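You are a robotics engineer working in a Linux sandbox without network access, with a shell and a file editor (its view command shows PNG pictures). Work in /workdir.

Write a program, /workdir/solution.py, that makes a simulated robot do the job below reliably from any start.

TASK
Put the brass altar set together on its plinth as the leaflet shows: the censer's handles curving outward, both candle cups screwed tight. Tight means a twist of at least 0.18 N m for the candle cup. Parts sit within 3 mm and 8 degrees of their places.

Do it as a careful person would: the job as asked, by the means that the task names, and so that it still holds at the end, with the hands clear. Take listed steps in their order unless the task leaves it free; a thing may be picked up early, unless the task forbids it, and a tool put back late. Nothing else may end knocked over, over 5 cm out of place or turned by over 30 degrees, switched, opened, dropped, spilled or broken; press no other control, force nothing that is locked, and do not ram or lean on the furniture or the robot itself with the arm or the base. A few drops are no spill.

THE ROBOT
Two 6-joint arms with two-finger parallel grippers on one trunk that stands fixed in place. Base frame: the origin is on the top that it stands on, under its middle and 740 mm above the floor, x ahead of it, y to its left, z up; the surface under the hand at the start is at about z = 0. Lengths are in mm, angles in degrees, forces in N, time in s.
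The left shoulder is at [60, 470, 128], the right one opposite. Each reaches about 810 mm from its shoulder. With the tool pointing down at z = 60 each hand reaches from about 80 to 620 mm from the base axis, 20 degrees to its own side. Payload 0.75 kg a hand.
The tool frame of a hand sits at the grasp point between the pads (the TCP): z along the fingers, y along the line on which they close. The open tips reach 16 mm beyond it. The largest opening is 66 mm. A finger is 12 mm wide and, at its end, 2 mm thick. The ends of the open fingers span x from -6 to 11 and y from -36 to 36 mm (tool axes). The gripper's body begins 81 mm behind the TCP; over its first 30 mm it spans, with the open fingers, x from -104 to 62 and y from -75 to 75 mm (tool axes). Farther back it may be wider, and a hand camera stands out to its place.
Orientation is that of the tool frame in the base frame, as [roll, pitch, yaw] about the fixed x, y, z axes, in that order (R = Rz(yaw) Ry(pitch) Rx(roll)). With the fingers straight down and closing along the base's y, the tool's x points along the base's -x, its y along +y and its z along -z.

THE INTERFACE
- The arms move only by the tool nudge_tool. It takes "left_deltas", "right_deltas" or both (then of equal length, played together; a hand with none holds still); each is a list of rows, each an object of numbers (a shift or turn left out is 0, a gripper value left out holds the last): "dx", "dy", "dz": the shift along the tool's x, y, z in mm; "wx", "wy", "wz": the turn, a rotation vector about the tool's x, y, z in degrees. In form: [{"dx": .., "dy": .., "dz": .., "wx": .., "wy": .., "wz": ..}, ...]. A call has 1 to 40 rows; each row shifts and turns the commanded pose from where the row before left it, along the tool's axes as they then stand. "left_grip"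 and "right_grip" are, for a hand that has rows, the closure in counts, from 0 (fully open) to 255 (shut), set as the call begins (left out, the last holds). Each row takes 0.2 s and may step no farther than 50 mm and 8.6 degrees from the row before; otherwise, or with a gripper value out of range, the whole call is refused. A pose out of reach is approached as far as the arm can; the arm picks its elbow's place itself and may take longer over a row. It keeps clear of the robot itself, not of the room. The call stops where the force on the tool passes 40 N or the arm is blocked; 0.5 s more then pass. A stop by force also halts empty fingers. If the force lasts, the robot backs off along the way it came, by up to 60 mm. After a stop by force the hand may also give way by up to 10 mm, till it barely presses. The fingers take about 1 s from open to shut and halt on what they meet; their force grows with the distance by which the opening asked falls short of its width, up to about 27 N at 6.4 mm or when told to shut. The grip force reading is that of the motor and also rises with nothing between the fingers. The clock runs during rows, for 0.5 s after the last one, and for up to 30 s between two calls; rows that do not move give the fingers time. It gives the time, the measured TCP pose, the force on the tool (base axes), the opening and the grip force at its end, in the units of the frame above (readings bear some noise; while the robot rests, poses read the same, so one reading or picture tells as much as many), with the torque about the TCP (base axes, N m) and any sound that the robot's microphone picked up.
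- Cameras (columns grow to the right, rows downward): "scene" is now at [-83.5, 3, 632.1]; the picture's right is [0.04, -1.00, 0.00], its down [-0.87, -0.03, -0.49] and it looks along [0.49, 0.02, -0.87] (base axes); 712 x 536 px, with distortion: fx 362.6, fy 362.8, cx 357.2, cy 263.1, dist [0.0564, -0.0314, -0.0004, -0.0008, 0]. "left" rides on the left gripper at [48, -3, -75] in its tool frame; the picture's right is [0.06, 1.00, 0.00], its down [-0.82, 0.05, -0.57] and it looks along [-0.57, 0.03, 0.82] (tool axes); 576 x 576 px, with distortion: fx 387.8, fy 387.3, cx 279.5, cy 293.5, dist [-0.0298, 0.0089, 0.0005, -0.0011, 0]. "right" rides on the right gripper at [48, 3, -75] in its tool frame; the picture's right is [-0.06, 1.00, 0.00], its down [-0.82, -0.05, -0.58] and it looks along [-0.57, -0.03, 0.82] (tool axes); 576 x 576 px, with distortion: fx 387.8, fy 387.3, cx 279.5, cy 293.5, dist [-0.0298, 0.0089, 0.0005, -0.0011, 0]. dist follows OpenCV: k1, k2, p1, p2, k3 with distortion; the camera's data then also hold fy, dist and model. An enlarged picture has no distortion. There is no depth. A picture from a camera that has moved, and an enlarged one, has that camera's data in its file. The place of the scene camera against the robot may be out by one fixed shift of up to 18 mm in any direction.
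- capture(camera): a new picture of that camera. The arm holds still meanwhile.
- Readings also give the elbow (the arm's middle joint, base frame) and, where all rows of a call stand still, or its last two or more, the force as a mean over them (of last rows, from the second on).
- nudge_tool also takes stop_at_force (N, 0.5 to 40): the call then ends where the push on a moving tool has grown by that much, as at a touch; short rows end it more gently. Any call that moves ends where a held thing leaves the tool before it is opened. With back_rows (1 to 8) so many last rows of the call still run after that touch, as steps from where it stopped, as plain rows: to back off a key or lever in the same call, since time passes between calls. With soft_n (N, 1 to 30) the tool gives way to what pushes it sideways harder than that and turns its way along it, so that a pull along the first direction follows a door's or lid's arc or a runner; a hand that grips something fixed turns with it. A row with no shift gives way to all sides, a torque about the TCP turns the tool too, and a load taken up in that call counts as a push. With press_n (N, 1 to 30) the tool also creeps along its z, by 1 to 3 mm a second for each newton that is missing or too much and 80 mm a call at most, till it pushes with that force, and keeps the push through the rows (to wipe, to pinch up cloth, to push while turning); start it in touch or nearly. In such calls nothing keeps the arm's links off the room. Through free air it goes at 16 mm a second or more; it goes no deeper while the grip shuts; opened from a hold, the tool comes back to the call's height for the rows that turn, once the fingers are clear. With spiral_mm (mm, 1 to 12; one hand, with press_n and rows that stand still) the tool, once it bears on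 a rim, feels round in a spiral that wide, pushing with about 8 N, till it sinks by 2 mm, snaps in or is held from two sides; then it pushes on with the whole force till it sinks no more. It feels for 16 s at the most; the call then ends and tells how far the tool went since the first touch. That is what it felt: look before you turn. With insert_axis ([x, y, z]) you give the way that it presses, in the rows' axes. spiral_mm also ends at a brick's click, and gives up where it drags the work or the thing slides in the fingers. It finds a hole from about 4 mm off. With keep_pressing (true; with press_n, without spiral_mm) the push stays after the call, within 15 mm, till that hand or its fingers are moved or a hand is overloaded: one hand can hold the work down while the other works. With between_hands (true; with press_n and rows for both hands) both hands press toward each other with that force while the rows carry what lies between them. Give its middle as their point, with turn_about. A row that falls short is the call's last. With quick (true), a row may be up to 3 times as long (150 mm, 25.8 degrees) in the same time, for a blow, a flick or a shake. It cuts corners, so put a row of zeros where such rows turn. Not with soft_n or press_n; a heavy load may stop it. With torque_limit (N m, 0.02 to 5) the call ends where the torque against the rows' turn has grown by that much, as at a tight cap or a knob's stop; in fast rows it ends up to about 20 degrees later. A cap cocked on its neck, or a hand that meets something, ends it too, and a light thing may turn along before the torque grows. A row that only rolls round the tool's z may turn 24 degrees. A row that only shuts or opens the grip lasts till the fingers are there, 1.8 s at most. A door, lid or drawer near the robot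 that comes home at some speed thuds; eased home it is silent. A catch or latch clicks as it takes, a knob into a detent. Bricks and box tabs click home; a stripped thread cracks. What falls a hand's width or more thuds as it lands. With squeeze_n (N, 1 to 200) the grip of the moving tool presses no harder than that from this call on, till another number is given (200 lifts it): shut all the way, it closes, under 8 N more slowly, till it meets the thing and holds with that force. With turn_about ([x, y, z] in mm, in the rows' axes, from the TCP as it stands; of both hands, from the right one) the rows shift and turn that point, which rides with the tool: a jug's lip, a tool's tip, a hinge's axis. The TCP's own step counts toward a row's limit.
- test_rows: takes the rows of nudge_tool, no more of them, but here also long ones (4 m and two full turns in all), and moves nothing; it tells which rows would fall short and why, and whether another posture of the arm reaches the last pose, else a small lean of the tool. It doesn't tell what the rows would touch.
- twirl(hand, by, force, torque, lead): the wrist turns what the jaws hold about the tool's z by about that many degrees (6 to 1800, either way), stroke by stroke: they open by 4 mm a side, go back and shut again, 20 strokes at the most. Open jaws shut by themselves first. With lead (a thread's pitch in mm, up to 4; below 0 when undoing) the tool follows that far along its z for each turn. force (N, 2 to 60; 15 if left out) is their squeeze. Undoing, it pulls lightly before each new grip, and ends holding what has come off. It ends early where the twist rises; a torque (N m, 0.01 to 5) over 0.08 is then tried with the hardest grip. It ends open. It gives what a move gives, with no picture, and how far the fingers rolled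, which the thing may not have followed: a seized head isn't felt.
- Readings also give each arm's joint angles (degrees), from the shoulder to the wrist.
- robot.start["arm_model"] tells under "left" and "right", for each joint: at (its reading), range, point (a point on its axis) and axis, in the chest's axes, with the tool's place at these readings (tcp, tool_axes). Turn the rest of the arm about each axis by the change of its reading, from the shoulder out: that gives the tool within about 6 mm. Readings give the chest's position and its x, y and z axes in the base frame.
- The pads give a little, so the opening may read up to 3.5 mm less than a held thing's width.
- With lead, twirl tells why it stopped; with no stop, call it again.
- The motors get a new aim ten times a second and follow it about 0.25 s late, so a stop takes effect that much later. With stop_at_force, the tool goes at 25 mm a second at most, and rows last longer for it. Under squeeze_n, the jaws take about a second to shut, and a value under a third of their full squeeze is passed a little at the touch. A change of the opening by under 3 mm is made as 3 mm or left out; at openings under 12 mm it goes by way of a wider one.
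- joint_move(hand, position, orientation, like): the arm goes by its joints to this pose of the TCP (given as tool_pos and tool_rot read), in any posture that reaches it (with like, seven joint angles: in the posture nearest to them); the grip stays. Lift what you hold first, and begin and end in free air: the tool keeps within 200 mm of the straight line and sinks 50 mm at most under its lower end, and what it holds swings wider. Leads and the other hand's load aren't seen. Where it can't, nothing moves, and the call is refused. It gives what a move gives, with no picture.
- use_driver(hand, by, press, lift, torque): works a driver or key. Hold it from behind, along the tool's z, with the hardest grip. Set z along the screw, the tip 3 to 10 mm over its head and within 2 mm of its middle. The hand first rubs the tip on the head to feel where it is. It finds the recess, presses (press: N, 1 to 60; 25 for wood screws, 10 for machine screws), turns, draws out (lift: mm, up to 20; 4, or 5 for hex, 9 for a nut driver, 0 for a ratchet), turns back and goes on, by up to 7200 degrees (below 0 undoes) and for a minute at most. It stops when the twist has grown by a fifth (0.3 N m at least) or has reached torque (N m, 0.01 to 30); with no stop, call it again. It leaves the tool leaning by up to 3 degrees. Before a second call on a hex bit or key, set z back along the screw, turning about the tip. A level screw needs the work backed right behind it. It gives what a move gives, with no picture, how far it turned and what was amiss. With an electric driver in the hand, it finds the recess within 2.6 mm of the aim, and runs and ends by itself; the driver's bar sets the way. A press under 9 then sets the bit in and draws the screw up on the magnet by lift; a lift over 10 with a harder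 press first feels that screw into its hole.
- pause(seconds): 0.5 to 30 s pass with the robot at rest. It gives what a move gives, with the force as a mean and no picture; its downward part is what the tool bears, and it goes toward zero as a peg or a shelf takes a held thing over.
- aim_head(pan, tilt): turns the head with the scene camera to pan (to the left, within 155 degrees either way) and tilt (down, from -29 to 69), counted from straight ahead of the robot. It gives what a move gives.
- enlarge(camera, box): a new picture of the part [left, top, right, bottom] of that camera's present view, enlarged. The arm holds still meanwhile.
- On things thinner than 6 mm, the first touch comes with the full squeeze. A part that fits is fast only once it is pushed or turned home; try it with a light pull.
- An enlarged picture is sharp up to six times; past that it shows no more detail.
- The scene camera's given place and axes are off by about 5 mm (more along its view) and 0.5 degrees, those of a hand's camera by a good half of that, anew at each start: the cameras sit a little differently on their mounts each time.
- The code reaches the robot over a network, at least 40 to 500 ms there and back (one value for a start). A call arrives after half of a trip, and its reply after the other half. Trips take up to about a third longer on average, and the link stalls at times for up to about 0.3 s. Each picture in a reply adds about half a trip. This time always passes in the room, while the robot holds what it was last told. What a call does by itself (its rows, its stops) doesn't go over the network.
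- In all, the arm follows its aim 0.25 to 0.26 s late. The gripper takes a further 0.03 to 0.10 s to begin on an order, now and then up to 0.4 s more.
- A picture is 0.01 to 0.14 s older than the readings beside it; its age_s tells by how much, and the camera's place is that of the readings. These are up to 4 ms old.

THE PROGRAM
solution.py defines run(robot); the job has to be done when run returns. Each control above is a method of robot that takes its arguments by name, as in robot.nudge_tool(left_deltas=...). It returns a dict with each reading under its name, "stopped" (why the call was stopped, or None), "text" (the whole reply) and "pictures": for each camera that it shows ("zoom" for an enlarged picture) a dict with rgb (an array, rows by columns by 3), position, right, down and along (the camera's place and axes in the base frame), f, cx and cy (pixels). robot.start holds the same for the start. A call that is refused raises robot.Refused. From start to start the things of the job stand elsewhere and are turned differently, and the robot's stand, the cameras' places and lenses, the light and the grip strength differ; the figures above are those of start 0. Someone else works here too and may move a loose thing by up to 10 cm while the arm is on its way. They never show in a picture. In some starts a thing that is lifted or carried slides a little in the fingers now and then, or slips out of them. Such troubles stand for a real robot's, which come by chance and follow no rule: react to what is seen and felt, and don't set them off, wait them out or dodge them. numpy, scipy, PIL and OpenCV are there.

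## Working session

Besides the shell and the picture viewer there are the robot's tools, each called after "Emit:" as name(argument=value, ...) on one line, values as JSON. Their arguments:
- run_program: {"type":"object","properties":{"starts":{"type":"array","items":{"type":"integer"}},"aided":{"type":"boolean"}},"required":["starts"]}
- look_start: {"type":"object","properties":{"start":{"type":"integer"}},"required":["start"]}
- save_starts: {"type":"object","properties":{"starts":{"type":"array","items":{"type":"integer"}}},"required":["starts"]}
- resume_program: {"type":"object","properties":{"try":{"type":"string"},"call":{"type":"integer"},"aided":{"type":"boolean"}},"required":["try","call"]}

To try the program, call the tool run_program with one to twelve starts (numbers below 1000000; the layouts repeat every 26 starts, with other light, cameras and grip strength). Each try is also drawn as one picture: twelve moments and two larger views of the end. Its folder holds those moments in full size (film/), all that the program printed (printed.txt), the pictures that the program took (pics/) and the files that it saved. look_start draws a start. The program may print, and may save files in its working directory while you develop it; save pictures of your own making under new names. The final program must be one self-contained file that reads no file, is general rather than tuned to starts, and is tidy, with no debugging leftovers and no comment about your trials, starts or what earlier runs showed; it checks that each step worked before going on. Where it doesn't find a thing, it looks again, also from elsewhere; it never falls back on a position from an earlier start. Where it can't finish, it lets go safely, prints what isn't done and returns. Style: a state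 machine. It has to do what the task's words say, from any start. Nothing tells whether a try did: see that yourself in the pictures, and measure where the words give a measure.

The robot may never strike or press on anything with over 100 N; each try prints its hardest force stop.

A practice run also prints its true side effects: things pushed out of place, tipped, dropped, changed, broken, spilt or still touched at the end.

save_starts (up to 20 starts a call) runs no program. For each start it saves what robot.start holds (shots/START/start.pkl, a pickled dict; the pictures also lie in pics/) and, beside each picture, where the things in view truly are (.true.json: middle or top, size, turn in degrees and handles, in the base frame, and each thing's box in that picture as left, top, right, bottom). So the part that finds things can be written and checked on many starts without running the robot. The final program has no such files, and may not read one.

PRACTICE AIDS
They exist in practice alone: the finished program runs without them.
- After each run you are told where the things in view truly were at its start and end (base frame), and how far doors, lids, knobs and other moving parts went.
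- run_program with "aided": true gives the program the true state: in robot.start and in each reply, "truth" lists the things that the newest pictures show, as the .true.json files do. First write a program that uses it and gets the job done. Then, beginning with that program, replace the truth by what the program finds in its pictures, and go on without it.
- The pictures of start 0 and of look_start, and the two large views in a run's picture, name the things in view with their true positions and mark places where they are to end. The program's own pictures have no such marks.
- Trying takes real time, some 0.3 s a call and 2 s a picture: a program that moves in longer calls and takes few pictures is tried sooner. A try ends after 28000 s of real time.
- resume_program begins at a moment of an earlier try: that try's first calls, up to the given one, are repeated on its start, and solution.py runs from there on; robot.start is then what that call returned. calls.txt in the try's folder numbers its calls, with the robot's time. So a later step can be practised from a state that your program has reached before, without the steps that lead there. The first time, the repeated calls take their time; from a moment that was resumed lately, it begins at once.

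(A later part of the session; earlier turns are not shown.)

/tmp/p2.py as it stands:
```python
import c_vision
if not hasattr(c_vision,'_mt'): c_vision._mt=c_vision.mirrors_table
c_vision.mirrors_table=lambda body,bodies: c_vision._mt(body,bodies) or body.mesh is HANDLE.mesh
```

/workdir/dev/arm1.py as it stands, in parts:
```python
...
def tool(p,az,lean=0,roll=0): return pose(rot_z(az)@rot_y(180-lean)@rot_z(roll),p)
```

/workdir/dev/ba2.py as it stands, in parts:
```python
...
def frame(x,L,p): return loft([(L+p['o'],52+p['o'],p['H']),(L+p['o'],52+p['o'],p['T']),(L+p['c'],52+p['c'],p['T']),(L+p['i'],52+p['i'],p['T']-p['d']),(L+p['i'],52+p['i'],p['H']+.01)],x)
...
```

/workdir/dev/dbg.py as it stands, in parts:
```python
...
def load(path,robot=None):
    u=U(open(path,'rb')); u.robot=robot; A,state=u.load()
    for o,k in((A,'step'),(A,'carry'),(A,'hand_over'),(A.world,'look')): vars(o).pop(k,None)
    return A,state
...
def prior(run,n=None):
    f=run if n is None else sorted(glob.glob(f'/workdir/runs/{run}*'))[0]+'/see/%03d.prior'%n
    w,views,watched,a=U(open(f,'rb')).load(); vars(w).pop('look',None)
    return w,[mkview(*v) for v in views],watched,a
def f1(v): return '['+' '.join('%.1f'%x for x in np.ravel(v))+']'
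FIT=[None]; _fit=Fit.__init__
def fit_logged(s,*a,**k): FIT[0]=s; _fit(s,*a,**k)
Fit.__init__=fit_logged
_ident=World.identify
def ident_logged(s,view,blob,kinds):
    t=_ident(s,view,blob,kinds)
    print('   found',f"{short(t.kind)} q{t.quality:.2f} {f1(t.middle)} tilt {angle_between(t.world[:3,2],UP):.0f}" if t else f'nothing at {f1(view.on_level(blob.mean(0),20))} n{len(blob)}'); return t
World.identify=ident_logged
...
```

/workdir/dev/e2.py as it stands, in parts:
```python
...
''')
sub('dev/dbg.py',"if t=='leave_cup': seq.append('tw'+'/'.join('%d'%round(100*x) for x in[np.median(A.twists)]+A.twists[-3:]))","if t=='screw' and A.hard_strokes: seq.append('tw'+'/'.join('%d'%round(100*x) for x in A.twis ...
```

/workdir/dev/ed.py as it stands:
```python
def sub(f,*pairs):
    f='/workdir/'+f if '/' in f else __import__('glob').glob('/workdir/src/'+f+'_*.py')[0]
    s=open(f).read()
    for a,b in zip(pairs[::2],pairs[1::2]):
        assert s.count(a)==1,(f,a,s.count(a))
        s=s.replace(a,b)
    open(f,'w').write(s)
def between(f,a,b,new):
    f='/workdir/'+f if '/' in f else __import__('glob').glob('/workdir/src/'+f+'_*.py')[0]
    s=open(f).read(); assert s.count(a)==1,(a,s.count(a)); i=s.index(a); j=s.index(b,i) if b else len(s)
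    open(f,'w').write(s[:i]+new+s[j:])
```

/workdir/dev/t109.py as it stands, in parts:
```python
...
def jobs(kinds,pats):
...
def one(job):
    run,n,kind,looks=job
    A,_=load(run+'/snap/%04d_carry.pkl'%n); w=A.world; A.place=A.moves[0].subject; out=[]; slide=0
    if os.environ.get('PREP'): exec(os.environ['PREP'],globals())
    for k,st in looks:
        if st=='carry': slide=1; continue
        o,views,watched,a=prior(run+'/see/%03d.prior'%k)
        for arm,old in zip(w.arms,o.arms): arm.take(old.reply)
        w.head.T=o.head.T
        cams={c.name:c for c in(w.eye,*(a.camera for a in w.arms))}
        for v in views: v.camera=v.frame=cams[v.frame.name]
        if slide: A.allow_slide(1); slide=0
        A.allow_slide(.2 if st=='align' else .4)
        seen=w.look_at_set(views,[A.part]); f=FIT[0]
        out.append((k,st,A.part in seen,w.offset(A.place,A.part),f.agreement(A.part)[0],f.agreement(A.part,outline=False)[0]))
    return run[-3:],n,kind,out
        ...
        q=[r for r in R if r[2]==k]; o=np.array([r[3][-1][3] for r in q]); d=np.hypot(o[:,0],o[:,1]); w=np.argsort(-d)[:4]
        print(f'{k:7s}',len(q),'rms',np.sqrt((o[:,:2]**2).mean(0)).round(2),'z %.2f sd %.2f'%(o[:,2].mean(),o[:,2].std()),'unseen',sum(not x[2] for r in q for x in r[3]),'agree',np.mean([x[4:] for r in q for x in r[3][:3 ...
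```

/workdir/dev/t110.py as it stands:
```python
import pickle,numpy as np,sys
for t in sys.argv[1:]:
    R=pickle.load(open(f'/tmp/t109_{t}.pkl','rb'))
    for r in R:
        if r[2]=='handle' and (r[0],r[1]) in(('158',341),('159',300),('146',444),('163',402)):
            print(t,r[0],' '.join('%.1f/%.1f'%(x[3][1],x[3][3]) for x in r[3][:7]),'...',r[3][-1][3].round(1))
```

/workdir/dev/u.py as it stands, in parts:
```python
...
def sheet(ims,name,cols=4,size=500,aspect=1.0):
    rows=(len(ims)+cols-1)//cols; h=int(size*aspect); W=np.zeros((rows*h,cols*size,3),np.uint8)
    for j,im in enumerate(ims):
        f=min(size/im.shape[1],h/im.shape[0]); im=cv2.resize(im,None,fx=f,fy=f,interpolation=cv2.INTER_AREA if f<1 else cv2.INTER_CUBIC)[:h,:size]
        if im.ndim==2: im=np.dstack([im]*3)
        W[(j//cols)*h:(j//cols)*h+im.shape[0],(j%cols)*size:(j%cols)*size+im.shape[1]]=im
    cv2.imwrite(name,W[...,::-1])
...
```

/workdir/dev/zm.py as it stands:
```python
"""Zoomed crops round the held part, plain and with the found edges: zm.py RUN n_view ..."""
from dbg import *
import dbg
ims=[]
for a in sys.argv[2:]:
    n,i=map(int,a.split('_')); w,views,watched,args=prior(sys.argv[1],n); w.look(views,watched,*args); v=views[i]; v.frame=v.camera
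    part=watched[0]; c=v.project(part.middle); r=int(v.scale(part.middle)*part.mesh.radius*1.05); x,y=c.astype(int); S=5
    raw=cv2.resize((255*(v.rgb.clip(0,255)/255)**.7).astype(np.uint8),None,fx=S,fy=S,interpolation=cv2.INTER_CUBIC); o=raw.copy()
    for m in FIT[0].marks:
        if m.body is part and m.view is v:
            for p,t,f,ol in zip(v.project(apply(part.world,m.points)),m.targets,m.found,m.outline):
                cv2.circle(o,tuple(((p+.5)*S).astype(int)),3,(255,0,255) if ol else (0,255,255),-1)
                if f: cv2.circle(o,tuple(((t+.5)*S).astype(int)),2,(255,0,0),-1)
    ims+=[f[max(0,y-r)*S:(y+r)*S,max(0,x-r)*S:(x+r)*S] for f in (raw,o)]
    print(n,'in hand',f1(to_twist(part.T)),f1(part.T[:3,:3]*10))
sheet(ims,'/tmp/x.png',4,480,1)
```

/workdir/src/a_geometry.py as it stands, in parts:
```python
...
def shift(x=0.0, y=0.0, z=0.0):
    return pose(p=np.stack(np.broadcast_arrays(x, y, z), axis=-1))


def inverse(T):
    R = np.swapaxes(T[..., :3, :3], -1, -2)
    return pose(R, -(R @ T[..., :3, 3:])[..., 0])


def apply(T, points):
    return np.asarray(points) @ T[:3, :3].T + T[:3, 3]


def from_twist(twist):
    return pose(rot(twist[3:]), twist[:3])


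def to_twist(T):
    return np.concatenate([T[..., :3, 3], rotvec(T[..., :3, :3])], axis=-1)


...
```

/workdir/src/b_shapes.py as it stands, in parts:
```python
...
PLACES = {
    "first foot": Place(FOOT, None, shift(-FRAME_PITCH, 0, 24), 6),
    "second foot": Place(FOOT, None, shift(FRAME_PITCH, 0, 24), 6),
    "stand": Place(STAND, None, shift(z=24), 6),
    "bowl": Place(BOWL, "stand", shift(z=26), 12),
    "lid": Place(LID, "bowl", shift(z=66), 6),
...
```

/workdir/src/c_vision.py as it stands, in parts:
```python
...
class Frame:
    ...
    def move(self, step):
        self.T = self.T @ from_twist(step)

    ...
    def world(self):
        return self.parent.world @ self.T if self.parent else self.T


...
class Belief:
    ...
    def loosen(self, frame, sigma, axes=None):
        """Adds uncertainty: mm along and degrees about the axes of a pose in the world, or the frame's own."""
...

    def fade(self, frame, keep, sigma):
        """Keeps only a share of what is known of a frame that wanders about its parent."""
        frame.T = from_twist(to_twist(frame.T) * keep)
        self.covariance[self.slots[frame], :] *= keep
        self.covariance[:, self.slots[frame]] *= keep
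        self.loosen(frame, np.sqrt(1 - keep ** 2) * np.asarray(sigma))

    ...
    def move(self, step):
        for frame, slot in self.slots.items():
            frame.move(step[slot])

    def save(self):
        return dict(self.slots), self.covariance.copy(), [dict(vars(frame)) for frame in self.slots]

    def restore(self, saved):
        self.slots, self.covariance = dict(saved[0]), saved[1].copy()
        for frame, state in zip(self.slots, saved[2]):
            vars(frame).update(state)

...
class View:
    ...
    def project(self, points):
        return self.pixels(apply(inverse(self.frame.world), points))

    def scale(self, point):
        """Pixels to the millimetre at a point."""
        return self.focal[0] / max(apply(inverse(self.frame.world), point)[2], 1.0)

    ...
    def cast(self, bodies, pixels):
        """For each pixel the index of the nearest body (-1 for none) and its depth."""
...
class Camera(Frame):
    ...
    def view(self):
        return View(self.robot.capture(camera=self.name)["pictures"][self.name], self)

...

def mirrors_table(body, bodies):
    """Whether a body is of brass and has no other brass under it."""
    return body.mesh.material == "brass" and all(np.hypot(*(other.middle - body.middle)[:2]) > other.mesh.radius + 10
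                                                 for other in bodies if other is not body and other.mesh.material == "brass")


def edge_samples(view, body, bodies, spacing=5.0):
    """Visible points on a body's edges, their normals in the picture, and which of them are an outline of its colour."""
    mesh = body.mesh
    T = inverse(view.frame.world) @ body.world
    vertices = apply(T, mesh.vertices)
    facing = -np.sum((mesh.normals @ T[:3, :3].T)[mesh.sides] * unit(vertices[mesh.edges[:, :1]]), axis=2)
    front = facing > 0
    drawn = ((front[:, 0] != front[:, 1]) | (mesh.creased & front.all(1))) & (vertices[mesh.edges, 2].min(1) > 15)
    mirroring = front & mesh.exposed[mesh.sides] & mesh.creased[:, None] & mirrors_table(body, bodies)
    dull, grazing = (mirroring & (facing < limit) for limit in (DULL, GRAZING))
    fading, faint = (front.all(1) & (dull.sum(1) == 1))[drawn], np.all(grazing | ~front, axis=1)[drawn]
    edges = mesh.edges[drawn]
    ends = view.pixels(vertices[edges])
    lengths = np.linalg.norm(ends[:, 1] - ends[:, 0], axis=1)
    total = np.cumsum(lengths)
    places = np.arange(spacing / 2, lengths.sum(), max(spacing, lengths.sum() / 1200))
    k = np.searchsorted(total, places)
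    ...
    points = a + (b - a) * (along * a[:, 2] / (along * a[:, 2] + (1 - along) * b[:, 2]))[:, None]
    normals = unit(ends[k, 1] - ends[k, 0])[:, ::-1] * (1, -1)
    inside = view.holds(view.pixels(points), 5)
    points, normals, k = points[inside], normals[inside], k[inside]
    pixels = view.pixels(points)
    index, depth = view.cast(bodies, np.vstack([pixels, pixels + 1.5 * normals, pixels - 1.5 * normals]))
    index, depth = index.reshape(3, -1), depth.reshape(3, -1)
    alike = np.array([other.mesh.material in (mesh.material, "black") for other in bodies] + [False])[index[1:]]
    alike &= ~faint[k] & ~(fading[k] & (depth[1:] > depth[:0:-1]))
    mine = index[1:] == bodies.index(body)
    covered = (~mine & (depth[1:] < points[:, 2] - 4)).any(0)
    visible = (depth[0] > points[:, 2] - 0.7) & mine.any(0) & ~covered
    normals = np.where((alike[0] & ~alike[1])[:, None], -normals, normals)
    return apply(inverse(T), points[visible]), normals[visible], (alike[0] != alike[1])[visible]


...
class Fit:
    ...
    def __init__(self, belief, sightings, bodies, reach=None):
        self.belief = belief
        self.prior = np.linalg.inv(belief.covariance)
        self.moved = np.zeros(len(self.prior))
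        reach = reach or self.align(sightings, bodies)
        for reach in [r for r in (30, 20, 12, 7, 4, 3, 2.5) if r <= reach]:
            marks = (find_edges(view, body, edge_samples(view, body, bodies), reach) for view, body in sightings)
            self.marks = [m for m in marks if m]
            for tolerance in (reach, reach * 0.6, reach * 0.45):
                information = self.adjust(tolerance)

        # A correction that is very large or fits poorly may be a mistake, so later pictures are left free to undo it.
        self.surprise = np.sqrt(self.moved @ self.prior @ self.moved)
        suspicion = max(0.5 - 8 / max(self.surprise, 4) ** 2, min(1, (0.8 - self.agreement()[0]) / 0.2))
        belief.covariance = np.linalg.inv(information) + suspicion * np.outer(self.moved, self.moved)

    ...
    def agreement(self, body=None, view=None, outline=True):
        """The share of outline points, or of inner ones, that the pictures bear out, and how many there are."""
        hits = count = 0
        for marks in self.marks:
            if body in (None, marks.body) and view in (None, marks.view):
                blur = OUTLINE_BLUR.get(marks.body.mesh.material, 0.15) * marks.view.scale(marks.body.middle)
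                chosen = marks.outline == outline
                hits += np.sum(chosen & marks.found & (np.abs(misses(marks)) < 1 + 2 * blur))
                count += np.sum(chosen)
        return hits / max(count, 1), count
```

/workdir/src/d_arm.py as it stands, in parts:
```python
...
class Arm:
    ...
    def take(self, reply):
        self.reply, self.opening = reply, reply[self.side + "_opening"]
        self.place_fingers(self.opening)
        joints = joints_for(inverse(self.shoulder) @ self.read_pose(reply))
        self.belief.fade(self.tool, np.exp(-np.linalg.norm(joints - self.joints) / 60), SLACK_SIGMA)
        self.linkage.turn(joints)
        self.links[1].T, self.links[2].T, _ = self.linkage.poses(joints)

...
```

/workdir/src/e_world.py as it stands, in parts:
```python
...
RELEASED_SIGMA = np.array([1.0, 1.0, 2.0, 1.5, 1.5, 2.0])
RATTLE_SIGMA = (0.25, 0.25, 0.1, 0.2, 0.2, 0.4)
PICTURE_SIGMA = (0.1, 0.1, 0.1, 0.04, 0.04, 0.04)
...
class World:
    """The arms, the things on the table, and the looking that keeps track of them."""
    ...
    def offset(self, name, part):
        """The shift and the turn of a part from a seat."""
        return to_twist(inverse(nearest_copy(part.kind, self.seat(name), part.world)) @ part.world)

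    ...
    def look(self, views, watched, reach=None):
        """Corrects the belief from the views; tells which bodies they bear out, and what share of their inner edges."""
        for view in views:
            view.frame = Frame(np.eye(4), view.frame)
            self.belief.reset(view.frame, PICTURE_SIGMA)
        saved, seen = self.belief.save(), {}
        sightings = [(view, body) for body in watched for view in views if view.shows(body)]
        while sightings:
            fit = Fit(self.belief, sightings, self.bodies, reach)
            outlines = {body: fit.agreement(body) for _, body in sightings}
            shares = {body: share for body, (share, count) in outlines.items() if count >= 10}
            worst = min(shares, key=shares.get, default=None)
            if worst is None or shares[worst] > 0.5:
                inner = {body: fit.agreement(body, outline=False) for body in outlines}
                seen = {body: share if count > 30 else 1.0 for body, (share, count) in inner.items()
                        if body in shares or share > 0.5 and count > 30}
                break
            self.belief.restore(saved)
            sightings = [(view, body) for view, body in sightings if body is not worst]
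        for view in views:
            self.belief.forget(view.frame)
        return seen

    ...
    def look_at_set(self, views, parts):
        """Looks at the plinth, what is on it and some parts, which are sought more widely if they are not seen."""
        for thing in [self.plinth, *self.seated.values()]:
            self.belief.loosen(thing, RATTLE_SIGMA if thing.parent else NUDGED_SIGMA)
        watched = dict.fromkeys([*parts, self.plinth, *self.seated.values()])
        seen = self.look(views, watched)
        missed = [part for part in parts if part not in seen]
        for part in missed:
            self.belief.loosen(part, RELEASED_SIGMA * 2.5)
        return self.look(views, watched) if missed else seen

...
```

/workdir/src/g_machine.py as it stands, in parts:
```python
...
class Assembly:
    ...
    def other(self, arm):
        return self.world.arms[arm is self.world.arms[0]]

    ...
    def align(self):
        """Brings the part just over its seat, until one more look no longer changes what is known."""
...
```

```bash
cd /workdir/dev && python - <<'E'
import pickle,numpy as np
a,b=({(r[0],r[1]):r for r in pickle.load(open(f'/tmp/t109_{t}.pkl','rb')) if r[2]=='handle'} for t in('v0','v2'))
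for k in sorted(b,key=lambda k:-abs(b[k][3][-1][3][2]))[:8]:
    print(k,[x[0] for x in b[k][3][:4]],' '.join('%.1f/%.1f'%(x[3][2],y[3][2]) for x,y in zip(a[k][3][:6],b[k][3])),a[k][3][-1][3].round(1),b[k][3][-1][3].round(1))
E
```

```text
('162', 321) [48, 49, 50] 26.0/37.5 21.9/32.9 0.7/12.0 [-0.3  0.4  0.7 -0.6 -0.1  0.4] [-1.   0.3 12.  -1.3  2.1 -1.1]
('135', 362) [54, 55, 56] 25.4/27.1 20.6/22.4 2.1/2.5 [ 0.3 -1.8  2.1 -0.3  1.5 -0.6] [-0.7  0.6  2.5  1.8  1.8 -0.5]
('163', 402) [61, 62, 63, 64] 25.6/30.5 24.1/26.7 24.7/26.2 0.6/1.7 [ 1.2 -1.8  0.6 -0.2 -1.  -1.5] [-0.6  0.3  1.7  1.8  1.6 -0.7]
('134', 455) [66, 67, 68] 28.3/28.5 20.7/20.8 1.5/1.7 [-0.1  0.4  1.5  0.2 -0.1  0.1] [-0.2  0.5  1.7  0.  -0.1 -0.6]
('158', 341) [52, 53, 54, 55] 27.0/27.5 22.0/22.9 15.8/16.6 19.3/20.4 21.3/22.2 15.8/16.7 [ 0.9 -3.1  0.8 -0.2 -0.1 -0.5] [-0.4  0.8  1.7  3.2  0.8  0.5]
('137', 391) [59, 60, 61, 62] 24.1/28.9 23.1/27.5 3.0/3.8 0.8/1.5 [ 0.9 -0.9  0.8 -0.1 -0.2 -0.2] [-0.8  0.8  1.5  1.6  2.4  1.1]
('130', 383) [56, 57, 58] 28.1/28.3 20.7/20.8 0.3/1.4 [-0.2 -0.5  0.3  0.1 -0.2 -0.3] [-0.1 -0.3  1.4  0.5 -0.1 -1.4]
('162', 417) [62, 63, 64] 23.5/23.6 21.3/21.8 1.0/1.2 [-1.1 -0.1  1.  -0.1  1.2 -0.1] [-1.   0.   1.2  0.3  1.3  0.5]
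```

```bash
cd /workdir/dev && sed -i "s/^ims=\[\]/ims=[]; exec(os.environ.get('PREP',''))/" zm.py && PREP="$(cat /tmp/p2.py)" python zm.py 032_start162 48_0 48_1 48_2 && cp /tmp/x.png /tmp/x1.png && python zm.py 032_start162 48_0 48_1 48_2 && python - <<'E'
import cv2,numpy as np
a,b=cv2.imread('/tmp/x1.png'),cv2.imread('/tmp/x.png')
t=lambda im,k:im[k//4*480:k//4*480+480,k%4*480:k%4*480+480]
cv2.imwrite('/tmp/x.png',np.vstack([np.hstack([t(a,k) for k in(1,3,5)]),np.hstack([t(b,k) for k in(1,3,5)])]))
E
```

```text
48 in hand [-26.7 0.1 39.2 0.4 131.9 0.0] [-6.7 0.0 7.4 0.0 10.0 -0.0 -7.4 0.0 -6.7]
48 in hand [-26.7 0.1 39.2 0.4 131.9 0.0] [-6.7 0.0 7.4 0.0 10.0 -0.0 -7.4 0.0 -6.7]
48 in hand [-26.7 0.1 39.2 0.4 131.9 0.0] [-6.7 0.0 7.4 0.0 10.0 -0.0 -7.4 0.0 -6.7]
48 in hand [-35.0 0.9 46.7 2.0 130.3 -0.0] [-6.5 0.3 7.6 0.2 10.0 -0.1 -7.6 0.1 -6.5]
48 in hand [-35.0 0.9 46.7 2.0 130.3 -0.0] [-6.5 0.3 7.6 0.2 10.0 -0.1 -7.6 0.1 -6.5]
48 in hand [-35.0 0.9 46.7 2.0 130.3 -0.0] [-6.5 0.3 7.6 0.2 10.0 -0.1 -7.6 0.1 -6.5]
```

View /tmp/x.png

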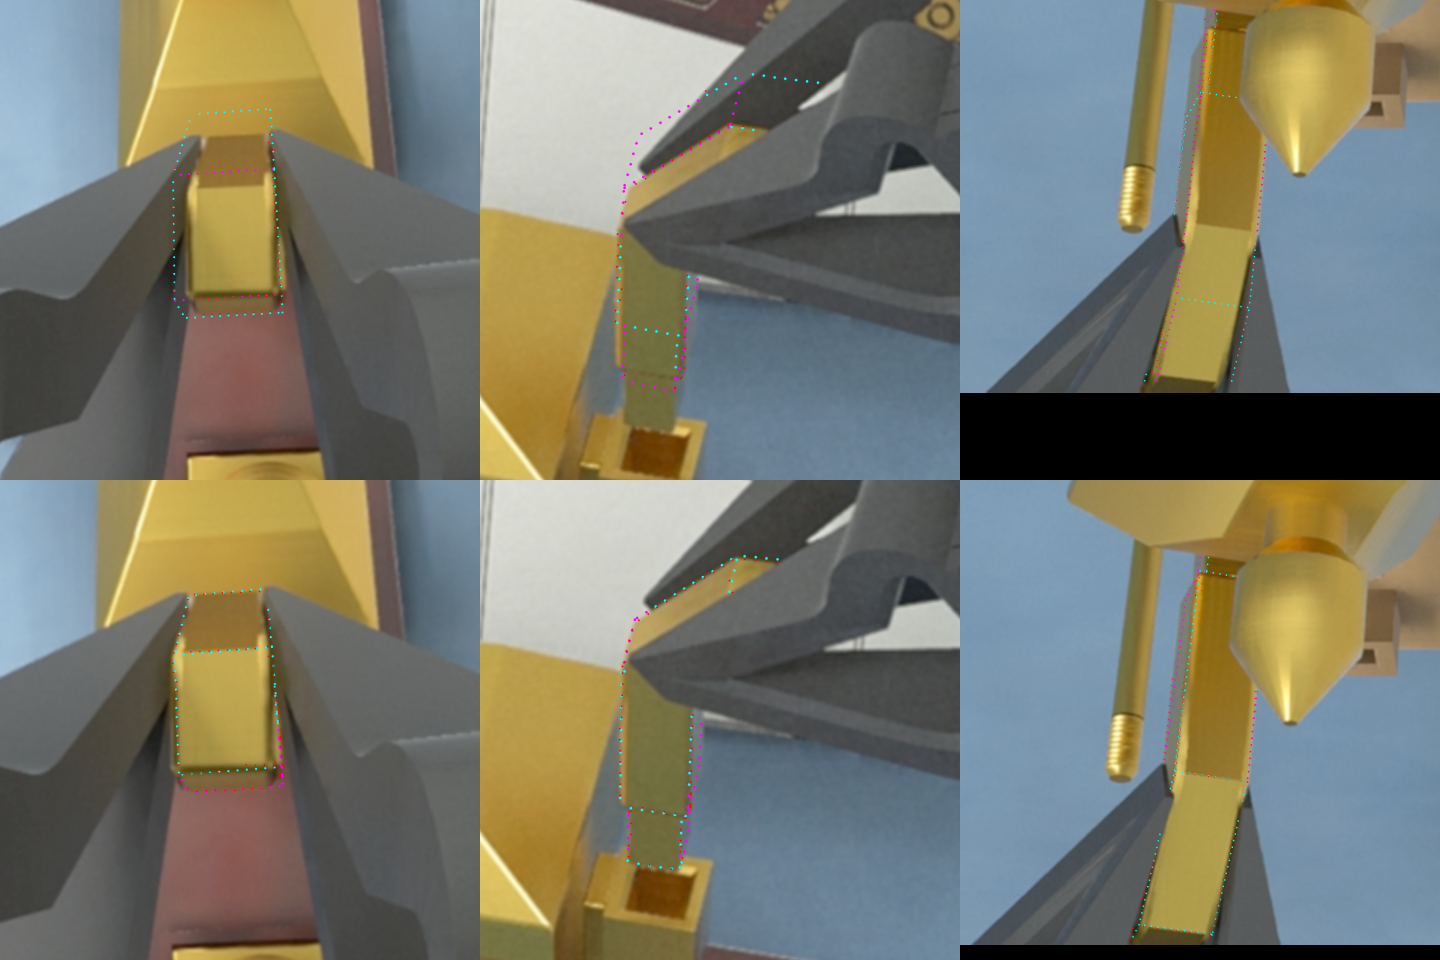

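```bash
cd /workdir/dev && export OMP_NUM_THREADS=1 OPENBLAS_NUM_THREADS=1; cat ed.py; python - <<'E'
from ed import *
between('c','def mirrors_table','def edge_samples','')
sub('c','''mesh.creased[:, None] & mirrors_table(body, bodies)''','''mesh.creased[:, None] & (mesh.material == "brass")''',
'''    alike &= ~faint[k] & ~(fading[k] & (depth[1:] > depth[:0:-1]))
''','''    pale = faint[k] | fading[k] & (depth[1:] > depth[:0:-1])
    if pale.any():
        brass = [other for other in bodies if other is not body and other.mesh.material == "brass"]
        alike &= ~pale | (view.cast(brass, pixels)[0] >= 0)
''')
E
grep -n -A32 "^def edge_samples" ../src/c_vision.py | tail -8;  time python t109.py v3 handle 029 032; python t110.py v3
```

```text
def sub(f,*pairs):
    f='/workdir/'+f if '/' in f else __import__('glob').glob('/workdir/src/'+f+'_*.py')[0]
    s=open(f).read()
    for a,b in zip(pairs[::2],pairs[1::2]):
        assert s.count(a)==1,(f,a,s.count(a))
        s=s.replace(a,b)
    open(f,'w').write(s)
def between(f,a,b,new):
    f='/workdir/'+f if '/' in f else __import__('glob').glob('/workdir/src/'+f+'_*.py')[0]
    s=open(f).read(); assert s.count(a)==1,(a,s.count(a)); i=s.index(a); j=s.index(b,i) if b else len(s)
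    open(f,'w').write(s[:i]+new+s[j:])
339-    index, depth = index.reshape(3, -1), depth.reshape(3, -1)
340-    alike = np.array([other.mesh.material in (mesh.material, "black") for other in bodies] + [False])[index[1:]]
341-    pale = faint[k] | fading[k] & (depth[1:] > depth[:0:-1])
342-    if pale.any():
343-        brass = [other for other in bodies if other is not body and other.mesh.material == "brass"]
344-        alike &= ~pale | (view.cast(brass, pixels)[0] >= 0)
345-    mine = index[1:] == bodies.index(body)
346-    covered = (~mine & (depth[1:] < points[:, 2] - 4)).any(0)
handle  48 rms [0.65 0.4 ] z 1.17 sd 1.63 unseen 0 agree [0.87 0.86] 148:363:2.4 136:425:1.5 133:314:1.3 137:391:1.2
v3 158 1.1/0.3 3.7/3.1 4.0/4.2 6.3/4.1 3.7/3.9 4.1/4.1 5.8/4.0 ... [-0.5  0.8  1.6  3.3  1.   0.1]
v3 159 2.9/1.5 3.1/2.5 2.6/3.0 5.9/2.7 3.8/2.9 2.6/2.9 7.0/3.5 ... [-0.2  0.8  1.1  2.8 -1.3 -0.7]
v3 163 -1.4/-0.7 1.2/1.4 1.4/1.5 0.3/1.8 ... [-0.5  0.3  1.7  1.8  1.5 -0.6]
v3 146 -0.1/0.7 0.1/0.1 -0.0/0.2 ... [-0.1 -0.   0.6  0.2  0.6  0. ]
real	2m35.494s
user	5m2.636s
sys	0m0.520s
```

```bash
cd /workdir/dev && cat > t111.py <<'E'
"""the course of one fit: t111.py RUN look place"""
from dbg import *
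exec(os.environ.get('PREP',''))
w,views,watched,args=prior(sys.argv[1],int(sys.argv[2])); part=watched[0]; T0=part.world.copy()
_al=Fit.align; _adj=Fit.adjust
d=lambda:f1(to_twist(inverse(T0)@part.world))
def al(s,*a):
    r=_al(s,*a); print('aligned',d(),'reach %.1f'%r); return r
n=[0]
def adj(s,t):
    r=_adj(s,t); n[0]+=1
    if n[0]%3==0: print(' tol %.1f'%t,d(),[(int((m.outline&m.found).sum()),int(m.outline.sum()),len(m.outline)) for m in s.marks if m.body is part])
    return r
Fit.align=al; Fit.adjust=adj
w.look(views,watched,*args); print(FIT[0].agreement(part),FIT[0].agreement(part,outline=False),FIT[0].surprise)
E
python t111.py 032_start162 48; python - <<'E'
import pickle,numpy as np
a,b=({(r[0],r[1]):r for r in pickle.load(open(f'/tmp/t109_{t}.pkl','rb')) if r[2]=='handle'} for t in('v0','v3'))
for k in sorted(b,key=lambda k:-abs(b[k][3][-1][3][2]))[:5]+[('148',363),('136',425)]:
    print(k,[x[0] for x in b[k][3][:4]],' '.join('%.1f/%.1f'%(x[3][2],y[3][2]) for x,y in zip(a[k][3][:6],b[k][3])),a[k][3][-1][3].round(1),b[k][3][-1][3].round(1))
E
```

```text
aligned [1.3 0.9 6.0 0.1 -1.2 0.1] reach 41.2
 tol 13.5 [-1.3 1.7 4.6 0.4 2.2 0.2] [(14, 14, 89), (50, 57, 98), (73, 73, 141)]
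 tol 9.0 [-0.3 1.8 9.1 1.6 1.6 0.9] [(6, 6, 90), (43, 53, 94), (76, 76, 147)]
 tol 5.4 [-0.5 1.7 9.7 1.4 2.0 1.1] [(5, 6, 112), (34, 52, 89), (72, 73, 148)]
 tol 3.1 [-0.3 1.4 10.1 1.2 2.0 1.1] [(4, 5, 116), (34, 54, 92), (73, 73, 149)]
 tol 1.8 [-0.1 1.1 10.1 0.9 1.8 0.9] [(4, 5, 116), (26, 55, 92), (68, 73, 147)]
 tol 1.4 [-0.1 1.0 10.2 0.7 1.9 0.8] [(5, 6, 116), (26, 58, 92), (66, 72, 147)]
 tol 1.1 [-0.0 1.0 10.0 0.6 1.8 0.6] [(4, 5, 119), (27, 60, 94), (66, 72, 147)]
(np.float64(0.6204379562043796), np.int64(137)) (np.float64(0.6188340807174888), np.int64(223)) 5.926435486423545
('162', 321) [48, 49, 50] 26.0/37.5 21.9/33.0 0.7/12.0 [-0.3  0.4  0.7 -0.6 -0.1  0.4] [-1.   0.4 12.  -1.1  2.  -0.6]
('135', 362) [54, 55, 56] 25.4/27.1 20.6/22.4 2.1/2.5 [ 0.3 -1.8  2.1 -0.3  1.5 -0.6] [-0.7  0.7  2.5  1.8  1.7 -0.6]
('134', 455) [66, 67, 68] 28.3/28.5 20.7/20.8 1.5/1.7 [-0.1  0.4  1.5  0.2 -0.1  0.1] [-0.2  0.5  1.7  0.   0.1 -0.3]
('163', 402) [61, 62, 63, 64] 25.6/30.5 24.1/26.7 24.7/26.2 0.6/1.7 [ 1.2 -1.8  0.6 -0.2 -1.  -1.5] [-0.5  0.3  1.7  1.8  1.5 -0.6]
('158', 341) [52, 53, 54, 55] 27.0/27.4 22.0/22.9 15.8/16.5 19.3/20.2 21.3/22.1 15.8/16.6 [ 0.9 -3.1  0.8 -0.2 -0.1 -0.5] [-0.5  0.8  1.6  3.3  1.   0.1]
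('148', 363) [56, 57, 58] 30.6/30.6 20.9/21.1 0.5/1.2 [ 0.4  0.4  0.5  0.  -0.3 -0. ] [-2.4  0.4  1.2 -0.   2.3  0.1]
('136', 425) [65, 66, 67] 28.1/28.5 21.5/21.6 0.0/0.5 [ 0.3  0.   0.  -0.   0.1 -0.1] [-1.5 -0.   0.5 -0.1  1.8  0.2]
```

```bash
cd /workdir/dev && export OMP_NUM_THREADS=1 OPENBLAS_NUM_THREADS=1; python - <<'E'
from ed import *
sub('c','''        reach = reach or self.align(sightings, bodies)
        for reach in [r for r in (30, 20, 12, 7, 4, 3, 2.5) if r <= reach]:
''','''        self.reach = reach or self.align(sightings, bodies)
        for reach in [r for r in (30, 20, 12, 7, 4, 3, 2.5) if r <= self.reach]:
''','''        return hits / max(count, 1), count
''','''        return hits / max(count, 1), count

    def merit(self):
        """How well outlines and inner edges are borne out, with each body counting alike."""
        found = (self.agreement(body, outline=outline) for body in {m.body for m in self.marks} for outline in (True, False))
        return sum((share - 0.5) * count / (count + 20) for share, count in found)


def best_fit(belief, sightings, bodies):
    """A wide search can go astray, so it is weighed against a narrow one from where things were taken to be."""
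    before, wide = belief.save(), Fit(belief, sightings, bodies)
    if wide.reach < 20:
        return wide
    after, merit = belief.save(), wide.merit()
    belief.restore(before)
    narrow = Fit(belief, sightings, bodies, 12)
    if narrow.merit() > merit:
        return narrow
    belief.restore(after)
    return wide
''')
sub('e','''            fit = Fit(self.belief, sightings, self.bodies, reach)
            outlines''','''            fit = Fit(self.belief, sightings, self.bodies, reach) if reach else best_fit(self.belief, sightings, self.bodies)
            outlines''')
sub('dev/dbg.py','''Fit.__init__=fit_logged
''','''Fit.__init__=fit_logged
import e_world
def best_logged(*a): FIT[0]=f=best_fit(*a); return f
e_world.best_fit=best_logged
''')
E
time python t109.py v4 handle 029 032; python t110.py v4
```

```text
handle  48 rms [0.63 0.4 ] z 0.92 sd 0.37 unseen 0 agree [0.87 0.87] 148:363:2.4 136:425:1.5 133:314:1.3 137:391:1.2
v4 158 1.2/0.3 3.7/3.2 4.1/4.2 6.4/4.1 3.7/3.9 4.1/4.1 5.8/4.0 ... [-0.5  0.7  1.6  3.3  1.   0. ]
v4 159 2.9/1.5 3.1/2.5 2.3/2.6 5.9/2.7 3.8/2.9 2.7/2.9 7.0/3.5 ... [-0.2  0.8  1.1  2.8 -1.2 -0.7]
v4 163 -1.4/-0.7 1.2/1.4 1.4/1.5 0.3/1.8 ... [-0.5  0.3  1.7  1.8  1.5 -0.6]
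v4 146 -0.1/0.7 0.1/0.1 -0.0/0.2 ... [-0.1 -0.   0.6  0.2  0.5  0. ]
real	4m11.560s
user	8m0.336s
sys	0m0.748s
```

```bash
cd /workdir/dev && cat > t112.py <<'E'
"""t112.py RUN call kind: replays an insertion and draws the last look but one"""
from t109 import *
job=[j for j in jobs('all',[sys.argv[1]]) if j[1]==int(sys.argv[2])][0]; ims=[]
_l=World.look_at_set
def las(s,views,parts):
    seen=_l(s,views,parts); part=parts[0]; row=[]
    for v in views:
        v.frame=v.camera; c=v.project(part.middle); r=int(v.scale(part.middle)*part.mesh.radius*1.05); x,y=c.astype(int); S=5
        o=cv2.resize((255*(v.rgb.clip(0,255)/255)**.7).astype(np.uint8),None,fx=S,fy=S,interpolation=cv2.INTER_CUBIC)
        for m in FIT[0].marks:
            if m.body is part and m.view is v:
                for p,t,f,ol in zip(v.project(apply(part.world,m.points)),m.targets,m.found,m.outline):
                    cv2.circle(o,tuple(((p+.5)*S).astype(int)),3,(255,0,255) if ol else (0,255,255),-1)
                    if f: cv2.circle(o,tuple(((t+.5)*S).astype(int)),2,(255,0,0),-1)
        row.append(o[max(0,y-r)*S:(y+r)*S,max(0,x-r)*S:(x+r)*S])
    ims.append(row); return seen
World.look_at_set=las
for x in one(job)[3]: print(x[0],x[1],f1(x[3]),'%.2f %.2f'%x[4:])
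sheet(ims[int(sys.argv[3]) if len(sys.argv)>3 else -2],'/tmp/x.png',3,620,1)
E
python t112.py 029_start148 363
```

```text
56 align [0.5 2.0 30.6 0.9 -0.0 0.4] 0.82 0.79
57 align [-0.6 0.7 21.0 0.4 0.1 0.3] 0.80 0.85
58 insert [-2.3 0.4 1.2 -0.0 2.3 0.1] 0.86 0.77
```

View /tmp/x.png

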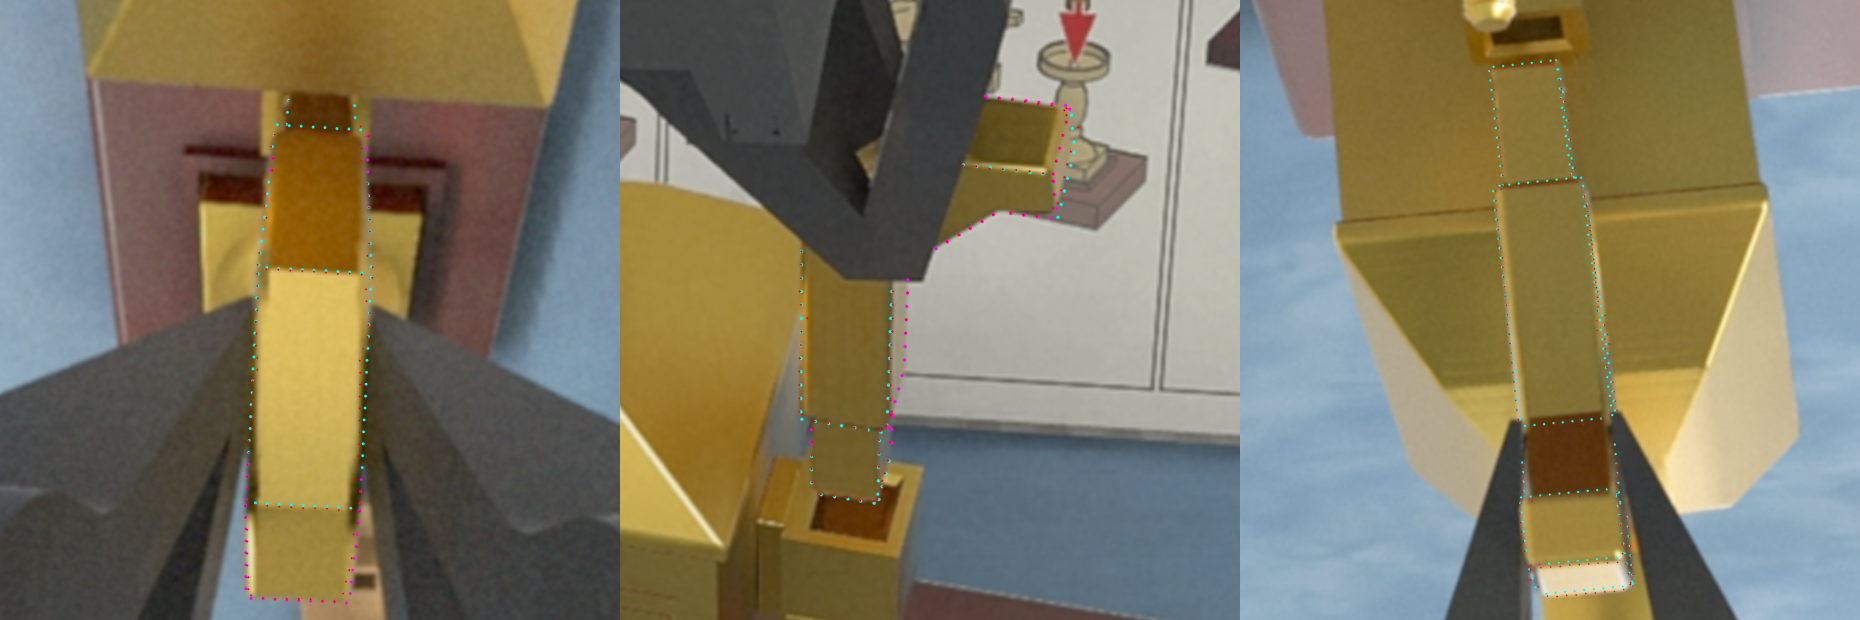

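```bash
cd /workdir/dev && export OMP_NUM_THREADS=1 OPENBLAS_NUM_THREADS=1; head -8 u.py; python - <<'E'
from ed import *
sub('c','''    def fade(self, frame, keep, sigma):
        """Keeps only a share of what is known of a frame that wanders about its parent."""
        frame.T = from_twist(to_twist(frame.T) * keep)
''','''    def fade(self, frame, offset, keep, sigma):
        """Keeps only a share of what is known of a frame's offset from the rest about which it wanders."""
        frame.move(offset * (keep - 1))
''')
sub('d','''self.belief.fade(self.tool, np.exp(''','''self.belief.fade(self.tool, to_twist(self.tool.T), np.exp(''')
sub('e','''        for thing in [self.plinth, *self.seated.values()]:
            self.belief.loosen(thing, RATTLE_SIGMA if thing.parent else NUDGED_SIGMA)
''','''        self.belief.loosen(self.plinth, NUDGED_SIGMA)
        for name, part in self.seated.items():
            if part.kind in (HANDLE, CUP):
                self.belief.loosen(part, PLAY_SIGMA / 2)
            else:
                self.belief.fade(part, self.offset(name, part), 0.85, PLAY_SIGMA)
''','''RATTLE_SIGMA = (0.25, 0.25, 0.1, 0.2, 0.2, 0.4)''','''PLAY_SIGMA = np.array([0.45, 0.45, 0.2, 0.35, 0.35, 0.9])''')
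sub('b','''shift(-FRAME_PITCH, 0, 24), 6''','''shift(-FRAME_PITCH, 0, 24.5), 5.5''','''shift(FRAME_PITCH, 0, 24), 6''','''shift(FRAME_PITCH, 0, 24.5), 5.5''','''"stand", shift(z=26), 12''','''"stand", shift(z=26.4), 11.6''')
sub('dev/t109.py','''        seen=w.look_at_set(''','''        pre=w.offset(A.place,A.part); seen=w.look_at_set(''','''outline=False)[0]))''','''outline=False)[0],pre))''','x[4:] for r in q','x[4:6] for r in q',
"""'z %.2f sd %.2f'""","""'aim',np.sqrt((np.array([r[3][-1][6][:2] for r in q])**2).mean(0)).round(2),'z %.2f sd %.2f'""")
sub('dev/t112.py','x[4:]','x[4:6]')
E
grep -n RATTLE ../src/*.py; (time python t109.py v5 all 029 032) > /tmp/v5.txt 2>&1; cat /tmp/v5.txt
```

```text
import sys; sys.path.insert(0,'/workdir/src')
from c_vision import *
import pickle,json,time
np.set_printoptions(precision=2,suppress=True,linewidth=200)
BY={**{k.name:k for k in PARTS},'altar plinth':PLINTH,'handle block':BLOCK,'altar set leaflet':LEAFLET}
MESH={n:k.mesh for n,k in BY.items()}
def truth_pose(o):
    m=MESH[o['name']]; R=spin('z',o['yaw'])
Still running in the background as job /tmp/bash_jobs.1000/975182a8147c (pid 15947).
```

```bash
cat /tmp/v5.txt; cd /workdir/dev;  sed -i "1s#.*#import sys,os; sys.path.insert(0,os.environ.get('SRC','/workdir/src'))#" u.py; sed -i 's/^e_world.best_fit=best_logged/if hasattr(e_world,"best_fit"): e_world.best_fit=best_logged/' dbg.py; export OMP_NUM_THREADS=1 OPENBLAS_NUM_THREADS=1; SRC=/workdir/old/src_032 python t109.py v0 all 029 032
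```

```text
bowl    24 rms [0.48 0.45] aim [0.64 0.64] z 0.02 sd 0.21 unseen 0 agree [0.86 0.77] 135:234:1.1 132:236:0.9 165:203:0.8 148:195:0.7
cup     48 rms [0.55 0.39] aim [0.92 0.65] z 1.10 sd 0.27 unseen 0 agree [0.92 0.92] 163:1062:1.6 131:996:1.5 162:689:1.3 137:960:1.3
dish    48 rms [0.58 0.42] aim [0.63 0.61] z 0.34 sd 0.37 unseen 0 agree [0.93 0.93] 162:618:2.2 163:691:1.4 137:539:1.1 131:583:1.0
foot    48 rms [0.47 0.4 ] aim [0.6  0.47] z 0.25 sd 0.31 unseen 0 agree [0.94 0.68] 137:113:1.0 158:146:1.0 146:71:1.0 159:68:1.0
handle  48 rms [0.63 0.39] aim [0.73 0.83] z 0.92 sd 0.37 unseen 0 agree [0.87 0.87] 148:363:2.3 136:425:1.4 133:314:1.3 137:391:1.2
lid     24 rms [0.51 0.45] aim [0.54 0.54] z 0.15 sd 0.25 unseen 0 agree [0.92 0.88] 160:240:1.1 148:232:1.0 163:337:1.0 134:282:0.9
stand   24 rms [0.45 0.35] aim [0.46 0.37] z 0.24 sd 0.25 unseen 0 agree [0.84 0.92] 131:158:1.0 146:156:0.9 134:187:0.9 155:150:0.8
stem    48 rms [0.41 0.46] aim [0.54 0.49] z 0.14 sd 0.45 unseen 0 agree [0.89 0.96] 162:515:1.0 151:437:1.0 132:447:0.9 131:490:0.9

real	16m50.201s
user	32m32.712s
sys	0m2.627s
Still running in the background as job /tmp/bash_jobs.1000/7541674801b5 (pid 16119).
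```

```bash
tail -8 /tmp/bash_jobs.1000/7541674801b5/stdout; cd /workdir/dev; python - <<'E'
import pickle,numpy as np
a,b=({(r[0],r[1]):r for r in pickle.load(open(f'/tmp/t109_{t}.pkl','rb'))} for t in('v0','v5'))
D=sorted(a,key=lambda k:-np.abs(a[k][3][-2][3][:3]-b[k][3][-2][3][:3]).max())
for k in D[:14]: print(k,a[k][2],len(a[k][3]),'before',a[k][3][-2][3][:3].round(1),b[k][3][-2][3][:3].round(1),'aim',a[k][3][-1][6][:3].round(1),b[k][3][-1][6][:3].round(1),'after',a[k][3][-1][3][:3].round(1),b[k][3][-1][3][:3].round(1))
print(np.percentile([np.abs(a[k][3][-2][3][:2]-b[k][3][-2][3][:2]).max() for k in D],[50,90,97]).round(2))
print(' '.join('%.1f,%.1f,%.1f'%tuple(x[3][:3]) for x in b['154',1420][3] if x[1]=='insert'))
E
```

```text
bowl    24 rms [0.46 0.53] aim [0.63 0.67] z 0.26 sd 0.21 unseen 0 agree [0.92 0.78] 155:187:1.1 137:221:1.0 154:210:0.9 164:251:0.8
cup     48 rms [0.52 0.74] aim [0.88 0.62] z 1.02 sd 0.61 unseen 0 agree [0.92 0.92] 154:1420:4.8 163:1062:1.3 133:670:1.1 162:689:1.0
dish    48 rms [0.55 0.32] aim [0.5  0.39] z 0.26 sd 0.49 unseen 0 agree [0.87 0.92] 148:560:1.2 161:631:1.2 133:630:1.1 151:589:1.1
foot    48 rms [0.58 0.39] aim [0.6  0.47] z 0.77 sd 0.32 unseen 0 agree [0.93 0.68] 136:110:2.0 133:68:1.2 159:68:1.2 137:113:1.0
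handle  48 rms [0.73 0.89] aim [0.7  0.75] z 0.50 sd 0.65 unseen 0 agree [0.84 0.82] 158:341:3.2 159:300:2.8 146:444:2.5 163:402:2.2
lid     24 rms [0.51 0.47] aim [0.55 0.55] z 0.16 sd 0.26 unseen 0 agree [0.9  0.88] 160:240:1.1 163:337:1.0 165:250:1.0 148:232:0.9
stand   24 rms [0.85 0.35] aim [0.5  0.38] z 0.20 sd 0.36 unseen 0 agree [0.83 0.92] 137:159:3.6 131:158:1.0 146:156:0.9 134:187:0.8
stem    48 rms [0.38 0.4 ] aim [0.55 0.48] z 0.10 sd 0.44 unseen 0 agree [0.91 0.96] 155:411:0.9 164:471:0.8 151:437:0.8 132:447:0.8
('154', 1420) cup 23 before [-3.2  1.3 14.4] [-2.2  5.7 17.7] aim [-1.8 -2.8 -1.4] [-0.4  1.2  2. ] after [-0.5 -4.7 -2.1] [ 0.3 -0.9  1.3]
('158', 341) handle 77 before [ 1.  -0.3 21.7] [-0.3  3.6 22.7] aim [ 0.9 -2.6  1. ] [-0.4  1.3  2. ] after [ 0.9 -3.1  0.8] [-0.4  0.7  1.6]
('159', 300) handle 23 before [ 0.1 -1.6 22.2] [-1.2  2.  22.7] aim [ 0.2 -1.7  0.4] [-1.1  1.9  0.9] after [ 0.9 -2.6  0.5] [-0.2  0.8  1.1]
('133', 314) handle 3 before [ 0.1  0.7 23.3] [-1.2  3.7 24.3] aim [ 0.2 -0.8 -0.4] [-1.2  2.3  0.6] after [ 0.5 -1.5  0.6] [-0.7  1.1  1. ]
('135', 362) handle 3 before [ 1.8 -0.7 20.6] [ 0.7  1.9 22.4] aim [ 0.7 -1.3  0.7] [-0.3  1.3  2.5] after [ 0.3 -1.8  2.1] [-0.7  0.7  2.5]
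('132', 337) handle 3 before [-0.9  0.2 23.5] [-1.6  2.7 24.3] aim [ 0.4 -1.4  0. ] [-0.3  1.   0.9] after [ 0.3 -1.6  0.5] [-0.5  0.3  1.1]
('163', 402) handle 4 before [ 0.3 -0.9 24.7] [-0.7  1.4 26.2] aim [ 0.2 -0.2  1. ] [-0.8  2.   2.4] after [ 1.2 -1.8  0.6] [-0.5  0.3  1.7]
('155', 290) handle 3 before [ 1.5 -1.6 23.6] [ 1.   0.4 24.1] aim [-0.3 -0.7  0.3] [-0.7  1.3  0.9] after [ 0.4 -1.5 -0.1] [-0.6  0.3  0.6]
('137', 583) dish 3 before [-0.1 -1.2 27.5] [-0.8  0.6 27.1] aim [0.9 0.1 2.1] [0.3 1.5 1.7] after [ 0.4 -0.8  1.6] [-0.2  0.7  1.2]
('163', 691) dish 3 before [ 0.9  0.6 26.4] [ 0.2  2.4 26.8] aim [ 0.1 -0.2 -0.1] [-0.6  1.3  0.4] after [ 0.2 -0.   0.3] [-0.6  1.3  0.8]
('161', 337) handle 6 before [ 0.5  0.5 20.5] [-0.3  2.4 21.3] aim [ 0.5 -0.4  0.2] [-0.3  1.5  0.9] after [ 0.6 -1.7  0.1] [-0.6  0.1  0.8]
('137', 391) handle 4 before [ 1. -1.  3.] [-0.6  0.8  3.6] aim [ 0.7 -1.3  0.7] [-0.9  0.5  1.4] after [ 0.9 -0.9  0.8] [-0.9  0.9  1.4]
('156', 526) dish 3 before [ 0.6 -0.6 25. ] [ 2.3 -1.6 26.3] aim [-0.8  0.1 -0.7] [ 0.8 -1.   0.4] after [-1.   0.2 -0.5] [ 0.3 -0.5  0.2]
('149', 576) dish 3 before [ 1.5 -0.4 25.5] [-0.2  0.  25.5] aim [ 0.3 -0.   0.8] [-0.9  0.3  0.8] after [0.6 0.  0.8] [0.2 0.3 0.7]
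[0.12 0.85 1.85]
1.5,3.9,6.5 -1.0,3.5,6.9 -1.5,2.8,7.2 0.7,2.7,7.5 -0.7,4.3,7.6 0.4,3.2,7.7 0.9,4.8,7.8 -2.4,4.0,7.9 0.4,1.6,7.9 -2.1,4.6,7.9 0.3,-0.9,1.3
```

```bash
cd /workdir/dev && python t112.py 032_start163 691 && cp /tmp/x.png /tmp/x1.png && SRC=/workdir/old/src_032 python t112.py 032_start163 691 && python - <<'E'
import cv2,numpy as np
cv2.imwrite('/tmp/x.png',np.vstack([cv2.imread('/tmp/x1.png'),cv2.imread('/tmp/x.png')]))
E
```

```text
102 align [-1.7 1.6 30.4 0.0 -0.2 -0.0] 0.89 0.87
103 align [0.2 2.4 26.8 -0.4 -0.8 0.0] 0.92 0.89
104 insert [-0.6 1.3 0.8 -0.6 0.9 0.0] 0.87 0.88
102 align [-1.1 0.2 30.1 0.5 -0.1 -0.0] 0.81 0.88
103 align [0.9 0.6 26.4 0.2 -0.7 -0.0] 0.86 0.90
104 insert [0.2 -0.0 0.3 -0.1 1.3 0.0] 0.82 0.89
```

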